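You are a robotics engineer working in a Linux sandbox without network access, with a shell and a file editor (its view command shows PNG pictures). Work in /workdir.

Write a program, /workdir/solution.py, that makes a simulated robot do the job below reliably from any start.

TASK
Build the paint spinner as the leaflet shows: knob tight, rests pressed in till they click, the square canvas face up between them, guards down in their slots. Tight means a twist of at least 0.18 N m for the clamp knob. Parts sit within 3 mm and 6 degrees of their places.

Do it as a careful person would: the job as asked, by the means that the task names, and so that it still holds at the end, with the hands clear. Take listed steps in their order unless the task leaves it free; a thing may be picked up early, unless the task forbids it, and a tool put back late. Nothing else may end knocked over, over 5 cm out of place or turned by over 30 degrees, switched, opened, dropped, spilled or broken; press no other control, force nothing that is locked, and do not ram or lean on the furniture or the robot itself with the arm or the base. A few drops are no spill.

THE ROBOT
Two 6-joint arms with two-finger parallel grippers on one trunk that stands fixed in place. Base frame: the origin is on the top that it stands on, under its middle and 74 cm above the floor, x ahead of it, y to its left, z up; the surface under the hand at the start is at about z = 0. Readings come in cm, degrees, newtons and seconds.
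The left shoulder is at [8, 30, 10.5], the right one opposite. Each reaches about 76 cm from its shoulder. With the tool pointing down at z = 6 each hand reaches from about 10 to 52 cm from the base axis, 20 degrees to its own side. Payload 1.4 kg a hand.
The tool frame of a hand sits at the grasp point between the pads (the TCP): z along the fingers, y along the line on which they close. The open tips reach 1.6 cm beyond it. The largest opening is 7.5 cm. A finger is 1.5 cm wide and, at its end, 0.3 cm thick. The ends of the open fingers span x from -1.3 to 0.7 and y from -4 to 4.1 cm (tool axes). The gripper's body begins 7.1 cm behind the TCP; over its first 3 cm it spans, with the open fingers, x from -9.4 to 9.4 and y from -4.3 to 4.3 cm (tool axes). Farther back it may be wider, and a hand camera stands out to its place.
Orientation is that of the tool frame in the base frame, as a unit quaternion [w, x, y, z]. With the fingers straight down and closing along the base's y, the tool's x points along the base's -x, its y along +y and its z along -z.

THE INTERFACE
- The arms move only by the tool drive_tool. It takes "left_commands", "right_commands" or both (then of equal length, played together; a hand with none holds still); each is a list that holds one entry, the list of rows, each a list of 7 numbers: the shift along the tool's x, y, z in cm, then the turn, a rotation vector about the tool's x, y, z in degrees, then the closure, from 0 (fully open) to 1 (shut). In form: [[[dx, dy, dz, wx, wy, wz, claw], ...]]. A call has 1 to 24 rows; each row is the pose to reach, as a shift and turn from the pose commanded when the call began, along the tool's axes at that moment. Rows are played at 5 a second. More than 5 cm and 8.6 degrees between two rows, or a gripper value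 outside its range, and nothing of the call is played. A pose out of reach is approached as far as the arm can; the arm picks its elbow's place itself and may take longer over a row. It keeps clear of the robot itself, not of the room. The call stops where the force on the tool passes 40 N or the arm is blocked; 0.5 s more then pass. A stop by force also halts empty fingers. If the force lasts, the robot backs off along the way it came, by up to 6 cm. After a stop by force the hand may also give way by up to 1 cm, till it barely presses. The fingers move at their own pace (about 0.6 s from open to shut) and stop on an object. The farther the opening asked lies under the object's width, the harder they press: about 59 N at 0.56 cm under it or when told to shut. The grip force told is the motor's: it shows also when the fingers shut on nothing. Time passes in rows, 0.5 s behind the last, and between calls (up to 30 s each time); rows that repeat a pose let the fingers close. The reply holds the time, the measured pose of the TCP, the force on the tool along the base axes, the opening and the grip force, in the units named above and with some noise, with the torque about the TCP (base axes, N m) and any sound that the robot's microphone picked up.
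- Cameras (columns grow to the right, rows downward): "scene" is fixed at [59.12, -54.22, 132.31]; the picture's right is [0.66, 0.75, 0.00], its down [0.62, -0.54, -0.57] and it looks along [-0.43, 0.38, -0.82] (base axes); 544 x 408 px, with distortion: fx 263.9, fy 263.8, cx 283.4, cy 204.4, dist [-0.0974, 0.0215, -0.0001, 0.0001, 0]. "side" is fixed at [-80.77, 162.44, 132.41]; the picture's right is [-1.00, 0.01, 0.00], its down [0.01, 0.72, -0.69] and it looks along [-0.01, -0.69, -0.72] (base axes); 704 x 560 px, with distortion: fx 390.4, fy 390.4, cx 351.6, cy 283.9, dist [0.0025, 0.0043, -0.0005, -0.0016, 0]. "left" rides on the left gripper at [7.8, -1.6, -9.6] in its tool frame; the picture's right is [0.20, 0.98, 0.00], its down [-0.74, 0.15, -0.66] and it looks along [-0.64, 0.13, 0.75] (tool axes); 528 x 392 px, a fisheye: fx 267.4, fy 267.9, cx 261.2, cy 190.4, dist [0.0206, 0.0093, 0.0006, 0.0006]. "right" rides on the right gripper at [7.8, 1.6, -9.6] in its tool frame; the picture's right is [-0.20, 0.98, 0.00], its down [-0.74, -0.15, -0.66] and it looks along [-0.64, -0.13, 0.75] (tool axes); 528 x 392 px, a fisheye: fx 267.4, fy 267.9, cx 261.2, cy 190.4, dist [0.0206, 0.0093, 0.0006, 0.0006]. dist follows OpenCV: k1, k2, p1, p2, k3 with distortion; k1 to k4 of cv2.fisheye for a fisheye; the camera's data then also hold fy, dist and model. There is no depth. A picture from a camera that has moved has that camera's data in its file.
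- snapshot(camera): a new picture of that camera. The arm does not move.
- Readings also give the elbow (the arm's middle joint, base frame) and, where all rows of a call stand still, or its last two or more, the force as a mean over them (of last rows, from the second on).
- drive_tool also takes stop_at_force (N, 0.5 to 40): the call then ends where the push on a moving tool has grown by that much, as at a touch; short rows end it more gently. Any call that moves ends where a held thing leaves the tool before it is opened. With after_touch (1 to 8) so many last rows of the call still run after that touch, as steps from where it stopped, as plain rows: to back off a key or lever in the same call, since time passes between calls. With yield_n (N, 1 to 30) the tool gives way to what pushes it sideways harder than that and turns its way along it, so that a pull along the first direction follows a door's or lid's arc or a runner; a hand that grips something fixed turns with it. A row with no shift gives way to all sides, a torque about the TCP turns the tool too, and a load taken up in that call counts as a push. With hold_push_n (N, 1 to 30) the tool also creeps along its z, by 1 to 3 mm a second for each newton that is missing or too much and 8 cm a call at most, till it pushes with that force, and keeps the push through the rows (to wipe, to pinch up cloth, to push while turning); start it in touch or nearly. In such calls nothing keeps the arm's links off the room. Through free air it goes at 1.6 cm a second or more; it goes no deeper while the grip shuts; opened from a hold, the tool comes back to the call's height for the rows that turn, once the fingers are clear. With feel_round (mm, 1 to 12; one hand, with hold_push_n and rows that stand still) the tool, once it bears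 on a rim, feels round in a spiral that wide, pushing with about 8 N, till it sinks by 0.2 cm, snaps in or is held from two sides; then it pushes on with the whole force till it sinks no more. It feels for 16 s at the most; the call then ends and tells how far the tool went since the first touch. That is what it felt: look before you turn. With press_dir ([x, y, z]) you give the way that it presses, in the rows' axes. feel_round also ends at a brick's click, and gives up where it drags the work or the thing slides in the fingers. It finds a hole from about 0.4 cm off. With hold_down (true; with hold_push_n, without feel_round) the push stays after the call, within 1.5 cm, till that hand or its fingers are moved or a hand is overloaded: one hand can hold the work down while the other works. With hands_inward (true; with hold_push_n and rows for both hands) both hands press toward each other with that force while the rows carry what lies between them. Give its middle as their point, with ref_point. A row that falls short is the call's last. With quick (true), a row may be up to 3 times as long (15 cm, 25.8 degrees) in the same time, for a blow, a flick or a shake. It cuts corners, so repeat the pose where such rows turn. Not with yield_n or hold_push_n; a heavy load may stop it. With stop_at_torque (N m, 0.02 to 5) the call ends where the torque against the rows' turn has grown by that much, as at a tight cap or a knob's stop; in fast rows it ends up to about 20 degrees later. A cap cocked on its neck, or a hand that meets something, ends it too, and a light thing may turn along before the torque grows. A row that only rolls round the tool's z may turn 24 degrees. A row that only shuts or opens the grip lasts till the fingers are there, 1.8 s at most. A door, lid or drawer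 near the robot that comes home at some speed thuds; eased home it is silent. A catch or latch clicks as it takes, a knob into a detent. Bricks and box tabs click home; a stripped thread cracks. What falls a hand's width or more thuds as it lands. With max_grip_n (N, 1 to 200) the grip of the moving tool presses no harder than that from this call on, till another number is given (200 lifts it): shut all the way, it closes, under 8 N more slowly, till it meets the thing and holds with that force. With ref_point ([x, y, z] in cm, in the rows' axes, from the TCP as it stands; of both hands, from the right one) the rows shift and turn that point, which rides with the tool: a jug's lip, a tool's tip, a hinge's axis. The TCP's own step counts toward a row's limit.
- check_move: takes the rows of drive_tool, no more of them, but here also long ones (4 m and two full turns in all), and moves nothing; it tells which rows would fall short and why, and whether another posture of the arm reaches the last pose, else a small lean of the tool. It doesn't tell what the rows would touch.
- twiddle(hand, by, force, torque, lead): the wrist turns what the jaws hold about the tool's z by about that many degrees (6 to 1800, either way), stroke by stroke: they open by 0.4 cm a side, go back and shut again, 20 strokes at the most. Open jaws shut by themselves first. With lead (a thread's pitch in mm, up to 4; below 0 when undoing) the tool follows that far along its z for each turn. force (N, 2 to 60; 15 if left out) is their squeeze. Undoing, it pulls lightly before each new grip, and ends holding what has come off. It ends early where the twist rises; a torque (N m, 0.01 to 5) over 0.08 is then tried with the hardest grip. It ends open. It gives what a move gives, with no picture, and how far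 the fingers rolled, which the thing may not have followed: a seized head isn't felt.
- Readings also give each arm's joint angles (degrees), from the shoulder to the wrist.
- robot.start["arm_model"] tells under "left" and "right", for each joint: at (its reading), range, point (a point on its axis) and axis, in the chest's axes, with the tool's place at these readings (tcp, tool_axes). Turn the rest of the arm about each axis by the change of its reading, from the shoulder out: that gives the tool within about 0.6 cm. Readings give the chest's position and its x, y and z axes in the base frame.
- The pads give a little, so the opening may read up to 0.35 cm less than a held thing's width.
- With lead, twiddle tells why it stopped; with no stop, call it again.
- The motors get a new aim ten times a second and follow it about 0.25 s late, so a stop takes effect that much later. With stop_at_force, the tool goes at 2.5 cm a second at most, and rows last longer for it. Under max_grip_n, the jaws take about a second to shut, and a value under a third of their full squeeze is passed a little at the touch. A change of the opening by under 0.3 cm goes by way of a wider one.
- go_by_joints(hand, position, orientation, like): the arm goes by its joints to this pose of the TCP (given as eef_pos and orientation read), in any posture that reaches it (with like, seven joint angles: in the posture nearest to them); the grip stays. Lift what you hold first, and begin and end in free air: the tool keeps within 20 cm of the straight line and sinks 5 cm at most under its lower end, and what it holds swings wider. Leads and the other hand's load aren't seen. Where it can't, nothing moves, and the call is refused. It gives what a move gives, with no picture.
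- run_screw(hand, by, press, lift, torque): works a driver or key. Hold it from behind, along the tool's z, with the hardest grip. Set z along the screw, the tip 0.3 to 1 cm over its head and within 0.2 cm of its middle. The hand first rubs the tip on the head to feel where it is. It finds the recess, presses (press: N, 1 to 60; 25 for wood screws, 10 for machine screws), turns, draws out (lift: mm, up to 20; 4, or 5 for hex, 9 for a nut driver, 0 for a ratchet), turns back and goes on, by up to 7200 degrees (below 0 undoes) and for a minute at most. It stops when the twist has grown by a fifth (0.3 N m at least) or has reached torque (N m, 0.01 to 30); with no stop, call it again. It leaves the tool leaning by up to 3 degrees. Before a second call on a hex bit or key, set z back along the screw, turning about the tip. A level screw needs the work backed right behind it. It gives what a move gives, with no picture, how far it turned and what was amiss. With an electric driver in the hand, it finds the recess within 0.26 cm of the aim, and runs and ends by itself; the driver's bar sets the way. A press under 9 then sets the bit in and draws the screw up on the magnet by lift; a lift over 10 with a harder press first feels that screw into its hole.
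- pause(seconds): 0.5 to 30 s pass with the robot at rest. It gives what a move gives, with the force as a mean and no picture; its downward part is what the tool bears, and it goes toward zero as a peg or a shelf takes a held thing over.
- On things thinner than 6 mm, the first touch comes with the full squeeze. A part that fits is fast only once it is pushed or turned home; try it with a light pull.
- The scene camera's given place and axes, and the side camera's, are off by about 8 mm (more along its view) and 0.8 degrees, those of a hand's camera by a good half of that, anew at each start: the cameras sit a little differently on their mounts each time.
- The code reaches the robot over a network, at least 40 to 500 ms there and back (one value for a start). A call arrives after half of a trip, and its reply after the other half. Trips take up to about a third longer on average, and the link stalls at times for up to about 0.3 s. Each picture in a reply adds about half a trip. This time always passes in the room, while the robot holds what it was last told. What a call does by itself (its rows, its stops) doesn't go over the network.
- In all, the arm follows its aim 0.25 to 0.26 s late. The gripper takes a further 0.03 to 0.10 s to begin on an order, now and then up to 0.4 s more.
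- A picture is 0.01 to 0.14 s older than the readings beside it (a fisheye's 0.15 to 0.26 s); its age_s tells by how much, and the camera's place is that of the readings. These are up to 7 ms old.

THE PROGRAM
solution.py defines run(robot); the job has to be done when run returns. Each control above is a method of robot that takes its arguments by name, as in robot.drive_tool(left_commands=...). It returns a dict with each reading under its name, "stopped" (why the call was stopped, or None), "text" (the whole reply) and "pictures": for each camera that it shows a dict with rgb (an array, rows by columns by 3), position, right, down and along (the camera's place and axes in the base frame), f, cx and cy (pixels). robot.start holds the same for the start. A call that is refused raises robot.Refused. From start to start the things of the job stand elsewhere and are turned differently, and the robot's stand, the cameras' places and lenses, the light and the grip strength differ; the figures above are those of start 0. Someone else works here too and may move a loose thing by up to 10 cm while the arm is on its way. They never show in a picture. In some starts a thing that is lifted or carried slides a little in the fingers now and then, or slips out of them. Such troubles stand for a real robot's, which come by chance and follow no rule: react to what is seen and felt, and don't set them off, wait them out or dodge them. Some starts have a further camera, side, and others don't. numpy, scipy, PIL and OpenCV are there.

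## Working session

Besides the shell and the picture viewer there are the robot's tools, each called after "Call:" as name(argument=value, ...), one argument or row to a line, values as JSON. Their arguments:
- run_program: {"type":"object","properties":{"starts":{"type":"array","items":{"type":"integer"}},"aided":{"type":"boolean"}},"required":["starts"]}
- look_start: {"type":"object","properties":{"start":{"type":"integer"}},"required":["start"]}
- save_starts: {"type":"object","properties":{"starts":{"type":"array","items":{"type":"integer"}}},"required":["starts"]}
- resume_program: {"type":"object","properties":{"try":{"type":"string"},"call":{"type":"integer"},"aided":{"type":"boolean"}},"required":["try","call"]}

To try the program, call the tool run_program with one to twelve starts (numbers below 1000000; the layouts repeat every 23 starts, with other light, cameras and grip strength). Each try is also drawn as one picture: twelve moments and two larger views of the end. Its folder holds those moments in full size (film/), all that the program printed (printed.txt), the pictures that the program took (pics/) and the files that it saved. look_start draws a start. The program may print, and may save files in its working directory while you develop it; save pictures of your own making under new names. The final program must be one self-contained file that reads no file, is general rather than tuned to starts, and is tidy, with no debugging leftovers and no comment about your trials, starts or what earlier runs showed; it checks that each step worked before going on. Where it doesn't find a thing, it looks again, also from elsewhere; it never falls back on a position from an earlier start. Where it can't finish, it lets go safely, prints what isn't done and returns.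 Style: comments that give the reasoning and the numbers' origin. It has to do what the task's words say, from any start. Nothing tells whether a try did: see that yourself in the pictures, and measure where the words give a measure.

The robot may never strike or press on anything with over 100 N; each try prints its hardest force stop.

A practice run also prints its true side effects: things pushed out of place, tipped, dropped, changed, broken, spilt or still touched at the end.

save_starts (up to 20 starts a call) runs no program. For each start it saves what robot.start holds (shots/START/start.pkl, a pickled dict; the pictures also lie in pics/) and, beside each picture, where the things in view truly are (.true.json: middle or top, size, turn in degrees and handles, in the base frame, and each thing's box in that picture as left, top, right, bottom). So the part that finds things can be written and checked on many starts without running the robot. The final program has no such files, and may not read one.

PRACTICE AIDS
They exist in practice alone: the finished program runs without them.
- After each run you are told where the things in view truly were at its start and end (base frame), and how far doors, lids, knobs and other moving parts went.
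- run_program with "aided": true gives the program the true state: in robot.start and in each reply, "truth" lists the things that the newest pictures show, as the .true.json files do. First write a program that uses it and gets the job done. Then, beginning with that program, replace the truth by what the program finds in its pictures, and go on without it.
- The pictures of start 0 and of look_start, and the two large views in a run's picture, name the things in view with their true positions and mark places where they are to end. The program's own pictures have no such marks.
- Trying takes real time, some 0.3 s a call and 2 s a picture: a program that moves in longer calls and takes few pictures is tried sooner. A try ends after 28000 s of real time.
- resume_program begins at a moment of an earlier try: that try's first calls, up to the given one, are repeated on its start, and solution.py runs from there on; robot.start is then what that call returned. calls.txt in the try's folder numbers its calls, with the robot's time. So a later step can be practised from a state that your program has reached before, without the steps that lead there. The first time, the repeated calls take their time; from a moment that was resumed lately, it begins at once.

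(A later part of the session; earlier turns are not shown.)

View /workdir/dev/a.png

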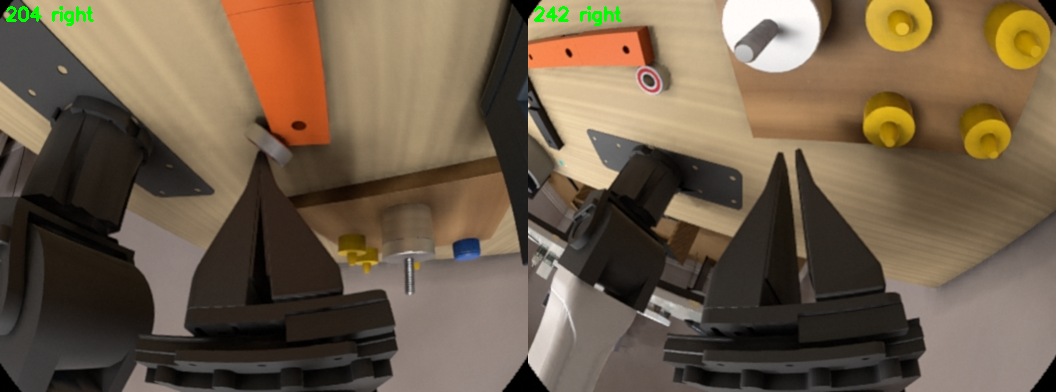

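```bash
cd /workdir && wc dev/src/*.py && cat dev/src/70_*.py
```

```text
   235   1247   8787 dev/src/10_geom.py
   377   2505  20774 dev/src/20_arm.py
   276   1840  14643 dev/src/30_view.py
   313   2574  18686 dev/src/40_parts.py
   418   2697  23138 dev/src/50_bench.py
   480   3410  27497 dev/src/60_hands.py
   545   3423  30046 dev/src/70_build.py
  2644  17696 143571 total

# ---------------------------------------------------------------- building

class Builder(Hands):
    """The leaflet's steps."""

    def steps(self):
        bearing, spacer = BEARING.size[2], SPACER.size[2]
        on_pin = [("lower bearing", BEARING, SEAT_Z), ("spacer", SPACER, SEAT_Z + bearing),
                  ("upper bearing", BEARING, SEAT_Z + bearing + spacer), ("hub", HUB, HUB_Z)]
        return ([(name, functools.partial(self.plan_round, kind, z, PIN_TOP), self.insert) for name, kind, z in on_pin]
                + [("black arm", self.plan_black_arm, self.insert), ("orange arm", self.plan_orange_arm, self.insert),
                   # The knob slips 6 mm over the stud before its thread takes.
                   ("knob", functools.partial(self.plan_round, KNOB, STUD_TOP - 0.6, STUD_TOP), self.screw_on)]
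                + [(f"rest {n}", self.plan_rest, self.press_in) for n in (1, 2, 3, 4)]
                + [("canvas", self.plan_canvas, self.lay_canvas)]
                + [(f"guard {n}", self.plan_guard, self.slot_in) for n in (1, 2, 3, 4)])

    def install(self, plan, finish):
        """One step: takes a part, puts it in and looks whether it sits right. After a mishap it begins anew."""
        troubles, before = ["it does not stay in its place"], len(self.built(*KINDS))
        for _ in range(10):
            hold = None
            try:
                hold = plan()
                note('==', hold.thing.name, hold.arm.hand, hold.cost, hold.taking[:3, 2], hold.taking[:3, 3], hold.opening, hold.seat and rel(self, hold.goal))
                self.reach_for(hold)
                if not (hold.seat and hold.seat.is_final):
                    # The pictures at hand would go on showing the part where it was.
                    self.views = []
                if not hold.seat:
                    self.drag(hold)
                    continue
                self.take(hold)
                self.carry(hold)
                (finish if hold.seat.is_final else self.set_down)(hold)
                self.let_go(hold)
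                self.free_helper()
                if hold.seat.is_final:
                    self.confirm(hold)
            except MISHAPS as trouble:
                note('TROUBLE', repr(trouble), '' if isinstance(trouble, Trouble) else _tb.format_exc())
                self.recover(hold, trouble)
                troubles.append(str(trouble))
                if not hold and troubles.count(str(trouble)) > 2:
                    break
            if len(self.built(*KINDS)) > before:
                return
        raise Trouble(troubles[-1])

    def recover(self, hold, trouble):
        """Empties the hands, draws them back, and looks at what has become of the part."""
        self.free_helper()
        if not hold:
            return
        arm, is_lost = hold.arm, isinstance(trouble, Lost)
        if len(arm.load) and not is_lost:
            try:
                self.put_back(hold)
            except Trouble:
                is_lost = True
                with contextlib.suppress(Trouble):
                    self.check_grip(hold)
                    arm.straight(shift(-hold.pose[2, 3] * UP) @ arm.tool(arm.aim), 0.5, 1, stop_at_force=8)
        arm.load, last_held = NO_LOAD, arm.tool()[:3, 3]
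        with contextlib.suppress(Trouble):
            arm.grip(min(hold.opening, arm.width + 1))
            arm.retreat(3.5)
            arm.retreat(0, 5)
        hold.thing.is_sure &= isinstance(trouble, OutOfReach)
        if is_lost:
            self.put(hold.thing, None)
            self.look_again(np.array([hold.source[:3, 3], last_held]))
        # A part may slip from a good grasp too, so that counts only half against it.
        for thing in self.things:
            if thing.kind is hold.kind and norm(thing.pose[:3, 3] - hold.source[:3, 3]) < 1:
                thing.bad_grasps = hold.thing.bad_grasps + [hold.source @ hold.taking] * (1 if is_lost else 2)

    def confirm(self, hold):
        """A part counts as built in when the cameras find it in its place. If they don't at once, they look
        from elsewhere, and at last all round."""
        thing = hold.thing
        thing.is_built_in = True
        views = self.look_at_base(hold.arm)
        for least in (0.45, 0.35, 0.25):
            self.sight_cross(views, self.arms)
            home = thing.pose
            pose, score = self.fit_built(thing, home, views, self.arms)
            note('confirm', thing.name, score, rel(self, pose), tell(thing.kind))
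< truncated lines 157-324 >
... @ (stroke if turned else first)
            if turned:
                self.regrip_knob(arm, tools)
            rows = arm.joints_for(shift(-0.8 * UP) @ tools)
            turned += 5 * (len(tools) - 1)
            if is_down:
                # Friction puts the torque reading out by 0.1 N m, and part of the twist is lost under
                # the knob, so it is taken to 0.4 N m for the 0.18 that are asked.
                for row in rows[1:]:
                    arm.follow([row], 1, 0)
                    note(' twist', sense(arm), tell(KNOB, BLACK_ARM, HUB))
                    if abs(arm.torque[2]) > 0.4:
                        return arm.ease()
            else:
                # Near the end the strokes are slower, so that the stop does not come too late.
                stride = 3 if turned < 1900 else 2
                is_down = arm.follow(np.vstack([rows[1::stride], rows[-1]]), 0, 0, stop_at_torque=0.15, quick=True)
            note(' turned', turned, arm.tool()[2, 3], sense(arm), tell(KNOB, BLACK_ARM, HUB))
        raise Trouble("the knob does not come tight")

    def regrip_knob(self, arm, tools):
        """Takes the push off, opens, rolls back along a stroke and shuts again."""
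        if arm.reply["stopped"]:
            arm.grip(4.4)
            arm.retreat(2.5)
        else:
            arm.follow([arm.joints_for(shift(0.8 * UP) @ arm.tool(arm.aim))] * 3, 0, [0, 0, 4.4])
        back = arm.joints_for(tools[::-1])
        back = back[np.abs(back[:, 5] - arm.aim[5]).argmin():]
        rows = np.vstack([back[1::3], back[-1], back[-1], back[-1]])
        arm.follow(rows, 0, np.r_[np.full(len(rows) - 1, 4.4), 0], quick=True, max_grip_n=30)

    def turn_cross(self, angle):
        """Turns the finished cross by its knob."""
        if not angle:
            return
        holdings = (symmetries(KNOB)[:, None] @ side_grasps(KNOB, range(-12, 37, 6))[1]).reshape(-1, 1, 4, 4)
        arc = turn(2, np.linspace(0, angle, int(abs(angle) / 7) + 3))
        back = shift(-3 * UP)

        def knob():
            return upright([*self.built(ORANGE_ARM)[0].pose[:2, 3], KNOB_Z])

        costs = []
        for arm in self.arms:
            start, end = knob() @ holdings, knob() @ arc[-1] @ holdings
            costs.append(self.strain(arm, np.hstack([start, start @ back]), 4.8)
                         + self.strain(arm, np.hstack([knob() @ arc[::4] @ holdings, end, end @ back]), 4.8,
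                                       ("black", "orange", "rest")))
        i, j = np.unravel_index(np.argmin(costs), np.shape(costs))
        if np.isinf(costs[i][j]):
            if abs(angle) < 30:
                raise Trouble("no hand can turn the cross")
            return self.turn_cross(angle / 2) or self.turn_cross(angle / 2)
        arm = self.arms[i]
        self.grip_cross(arm, lambda: knob() @ holdings[j, 0], 15)
        arm.follow(arm.paced(arm.joints_for(knob() @ arc @ holdings[j, 0]), 2), 1)
        self.spin(angle)
        self.free_helper()

    def grip_cross(self, arm, tool, force):
        """Grips the cross at the pose that the function `tool` gives, after a last look at how it stands."""
        arm.travel(arm.joints_for(tool() @ shift(-3 * UP)), 4.8, 3, [arm.joints_for(tool())])
        planned = tool()
        self.sight_cross(self.look_at_base(arm), self.arms)
        if norm((tool() - planned)[:3, 3]) > 1.5:
            raise Trouble("the cross does not stand as it did")
        arm.is_busy = True
        arm.straight(tool(), 0.7, 2)
        arm.settle(tool(), UP)
        if not 2.2 < arm.grip(0, force) < 3.4:
            raise Trouble(f"the fingers shut to {arm.width} cm on the cross")
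        note('cross gripped', arm.hand, sense(arm), tell(ORANGE_ARM))

    # The rests

    def has_rest(self, pose):
        return any(norm(rest.pose[:3, 3] - pose[:3, 3]) < 2 for rest in self.built(REST))

    def steadying(self, number):
        """Tool poses that grip the cross at its hole of this number: by the rest there, or by the arm's end."""
        hole = self.holes()[number][2]
        sides = upright((0.1 if self.has_rest(hole) else -1.4) * UP, [[0], [180]])
        return (hole @ sides @ side_grasps(REST, range(-36, 49, 6))[1]).reshape(-1, 4, 4)

    def plan_rest(self):
        """The cross spins at a touch, and the hub tips by 15 degrees on its bearings if one end is pushed down.
        So the cross is turned till one hand can hold the end opposite a free hole for the other."""
        rest, options, tried = self.find(REST), [], []
        for angle in range(-180, 180, 15):
            self.spin(angle)
            for helper, (number, (_, _, hole)) in itertools.product(self.arms, enumerate(self.holes())):
                away = hole[:3, 0] @ unit(hole[:3, 3] - helper.foot)
                if away > 0.2 and not self.has_rest(hole):
                    tools = self.steadying(number ^ 1)[:, None]
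                    costs = self.strain(helper, tools @ shift(np.outer([0, -1.5, -3], UP)), 4.8) + 3 * tools[:, 0, 2, 2]
                    cost = costs.min() - 2 * away + bool(angle) + abs(angle) / 200 + norm(rest.middle - helper.other.foot) / 8
                    options.append((cost, angle, number, costs.argmin(), helper))
            self.spin(-angle)
        for cost, angle, number, grasp, helper in sorted(options, key=lambda option: option[0]):
            if cost + 0.5 >= min([np.inf] + [option[0] for option in tried]):
                break
            self.spin(angle)
            present, helper.q, helper.is_busy = helper.q, helper.joints_for(self.steadying(number ^ 1)[grasp]), True
            hold = self.plan_hold(rest, self.rest_seat(number), [helper.other])
            helper.q, helper.is_busy = present, False
            self.spin(-angle)
            if hold:
                tried.append((cost + hold.cost, angle, number, grasp, hold))
        if not tried:
            raise Trouble("no hand can bring a rest to the cross")
        cost, angle, number, grasp, hold = min(tried, key=lambda option: option[0])
        note('steady', len(tried), cost, angle, number, grasp)
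        self.turn_cross(angle)
        self.grip_cross(hold.arm.other, lambda: self.steadying(number ^ 1)[grasp], 50)
        return self.plan_hold(rest, hold.seat, [hold.arm]) or hold

    def rest_seat(self, number):
        carrier, end, _ = self.holes()[number]
        return Seat(self, carrier, turn(2, end) @ shift([HOLE_AT, 0, KNOB_Z]) @ symmetries(REST), -MOUTH[REST])

    def bear_down(self, force, has_sunk=False):
        """Both hands push straight down with this force, at the same time."""
        rows = {}
        for arm in self.arms:
            arm.aim = arm.q if has_sunk else arm.aim
            goal = arm.aim + FRICTION * arm.last_way + arm.pushing(-force * UP)
            rows.update(arm.rows(np.linspace(arm.command, goal, 5)[[1, 2, 3, 4, 4, 4]], [0] * 6))
        self.right.drive(**rows)
        note('bear', force, *[(sense(arm), (arm.tool() - arm.tool(arm.aim))[:3, 3]) for arm in self.arms], tell(ORANGE_ARM, REST))

    def sight_peg(self, hold):
        """One camera cannot tell how far from it the rest is, except while the peg stands on the arm:
        then it is where its line of sight meets the arm's top. Returns the level way of that line."""
        carrier, view = hold.seat.carrier, hold.arm.look()
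        self.sight_held(hold, [view])
        seen, score = self.fit_built(carrier, carrier.pose, [view], [hold.arm, hold.solid])
        eye, peg, middle = place(inverse(seen), np.array([view.eye, place(hold.pose, hold.mouth), place(hold.pose, REST.middle)]))
        peg += (middle - eye) * (carrier.kind.size[2] - peg[2]) / (middle - eye)[2]
        error = place(carrier.pose, peg) - place(hold.pose, hold.mouth)
        note('peg', score, peg, error, tell(carrier.kind, REST))
        if score > 0.3 and norm(error) < 1.5:
            hold.in_tool = inverse(hold.arm.tool()) @ shift(error) @ hold.pose
        return unit((hold.pose[:3, 3] - view.eye) * [1, 1, 0])

    def press_in(self, hold):
        """Feels the peg into its hole and presses till it clicks, while the other hand balances the cross.
        Feeling makes up for 2.5 mm. If the peg misses again and again, it is aimed short or long."""
        arm = hold.arm
        self.hover(hold)
        arm.heard_click = False
        for aside in (0, 0, 0.3, -0.3, 0, 0.45, -0.45, 0, 0):
            self.slide(hold, hold.seat.depth - 0.1)
            self.bear_down(7)
            is_in = arm.heard_click or self.feel(hold, 8) or arm.reply["stopped"]
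            for force in (11, 17, 23) if is_in else ():
                self.bear_down(force, True)
                if arm.heard_click:
                    return self.bear_down(0, True)
            self.check_grip(hold)
            self.bear_down(5)
            ahead = self.sight_peg(hold)
            self.bear_down(0)
            arm.straight(shift(UP) @ arm.tool(arm.aim), 0.5, 2)
            arm.accept_position()
            hold.in_tool = inverse(arm.tool()) @ shift(aside * ahead) @ hold.pose
            self.bring(hold, hold.seat.depth + 0.55)
        raise Trouble("the rest does not click")

    # Canvas and guards

    def plan_canvas(self):
        """The canvas is held by an edge with a nearly level hand, so the cross is turned to suit that hand."""
        canvas, options = self.find(CANVAS), []
        seat = Seat(self, self.built(ORANGE_ARM)[0], shift(CANVAS_Z * UP) @ symmetries(CANVAS), 1.2)
        for angle in [0] if norm((canvas.pose - self.base)[:2, 3]) < BASE_HALF else range(-40, 50, 10):
            self.spin(angle)
            hold = self.plan_hold(canvas, seat)
            options.append((hold.cost + 0.3 * bool(angle) if hold else np.inf, angle))
            self.spin(-angle)
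        note('canvas', options)
        self.turn_cross(min(options)[1])
        hold = self.plan_hold(canvas, seat)
        if not hold:
            raise Trouble("no hand can take the canvas")
        return hold

    def lay_canvas(self, hold):
        """The far edge goes down between the pins first. Then the hand sinks as it opens, and the canvas lies flat."""
        arm = hold.arm
        self.hover(hold)
        self.slide(hold, -0.15)
        raised = place(hold.pose, hold.holding[:3, 3])[2] - hold.holding[2, 3] - CANVAS_Z
        arm.grip(hold.width + 0.5)
        arm.straight(shift(-max(raised, 0.05) * UP) @ arm.tool(arm.aim), 0.25, 1)

    def plan_guard(self):
        """The wrists' stops leave few ways into the far slots, and guards in the stand or in other slots bar some.
        So the whole series of moves is searched, best first. A guard may go on from one slot to another,
        by another grip or the other hand."""
        self.find(GUARD)
        guards = [thing for thing in self.things if thing.kind is GUARD]
        slots = turn(2, [0, 90, 180, 270]) @ upright([SLOT_AT, 0, TRAY_Z], 90)
        places = np.array([*self.base @ slots, *(guard.pose for guard in guards)])
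        start = tuple(int(np.argmax(norm((places - guard.pose)[:, :3, 3]) < 1.5)) for guard in guards)

        def arrange(state):
            for guard, number in zip(guards, state):
                guard.is_built_in = number < 4
                self.put(guard, places[number])

        queue, seen, first = [(0, start, 0, None)], set(), None
        while queue:
            cost, state, _, first = heapq.heappop(queue)
            if max(state) < 4:
                break
            if frozenset(state) not in seen:
                seen.add(frozenset(state))
                arrange(state)
                for i, slot in itertools.product(range(len(guards)), set(range(4)) - set(state)):
                    then = state[:i] + (slot,) + state[i + 1:]
                    seat = Seat(self, None, slots[slot] @ symmetries(GUARD), POST_TOP - TRAY_Z)
                    hold = frozenset(then) not in seen and self.plan_hold(guards[i], seat)
                    if hold:
                        heapq.heappush(queue, (cost + hold.cost + (3 if state[i] < 4 else -5), then, len(seen), first or hold))
        arrange(start)
        note('guards', start, state, len(seen))
        if not first:
            raise Trouble("no hand can bring a guard to a free slot")
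        return first

    @staticmethod
    def has_followed(hold, slack):
        """Whether both lower corners of a guard have gone down with the command. If one has not, the guard
        is circled on it, by 9 mm along and 6 mm across. The wrist takes up half of that, at under 3 N, which leaves
        the base standing."""
        arm, corners = hold.arm, place(hold.in_tool, GUARD_CORNERS)
        tool, radii = arm.tool(arm.aim), np.r_[np.linspace(0.3, 0.9, 17), 0.4, 0]

        def lag():
            note(' lag', place(arm.tool() - tool, corners)[:, 2], sense(arm), tell(GUARD))
            return place(arm.tool() - tool, corners)[:, 2].max()

        if lag() > slack:
            circles = place(turn(2, 45 * np.arange(len(radii))), [1, 0, 0]) * np.outer(radii, [1, 0.65, 0]) @ hold.goal[:3, :3].T
            arm.follow(arm.joints_for(shift(circles) @ tool), 1)
        return lag() < slack

    def slot_in(self, hold):
        """Lowers a guard by stages. If one end bore on its post, a long push would not end by force:
        the wrist would give way and the guard would swing down between the posts."""
        arm, depth = hold.arm, hold.seat.depth
        for attempt in range(6):
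            self.hover(hold, 0.55)
            for deep in (0.6, 1.4, 3, depth - 0.2):
                if deep < 2:
                    self.slide(hold, depth - deep)
                else:
                    self.aim(hold)
                    corners = place(inverse(hold.goal) @ hold.pose, GUARD_CORNERS)
                    if tilt(hold.pose) > 3.5 or np.abs(corners[:, 1]).max() > 0.75:
                        break
                    arm.straight(hold.tool_at(depth - deep), 0.5, 2)
                if not self.has_followed(hold, 0.25 + 0.1 * deep):
                    break
            else:
                return self.set_down(hold)
            arm.straight(shift((deep + 2) * UP) @ arm.tool(arm.aim), 0.7, 2)
            arm.accept_position()
            self.post_watcher(hold, attempt % 2)
        raise Trouble("the guard does not go into its slots")


def run(robot):
    builder = Builder(robot)
    steps = builder.steps()
    try:
        builder.survey()
        while steps:
            builder.install(*steps[0][1:])
            checkpoint('done ' + steps[0][0], builder)
            steps.pop(0)
    except (*MISHAPS, robot.Refused) as trouble:
        print(f"Stopped: {trouble}. Not done: {', '.join(name for name, *_ in steps)}.")
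    for arm in sorted(builder.arms, key=lambda arm: -arm.tool()[2, 3]):
        try:
            arm.park()
        except (Trouble, robot.Refused) as trouble:
            print(f"The {arm.hand} arm is not parked: {trouble}.")
```

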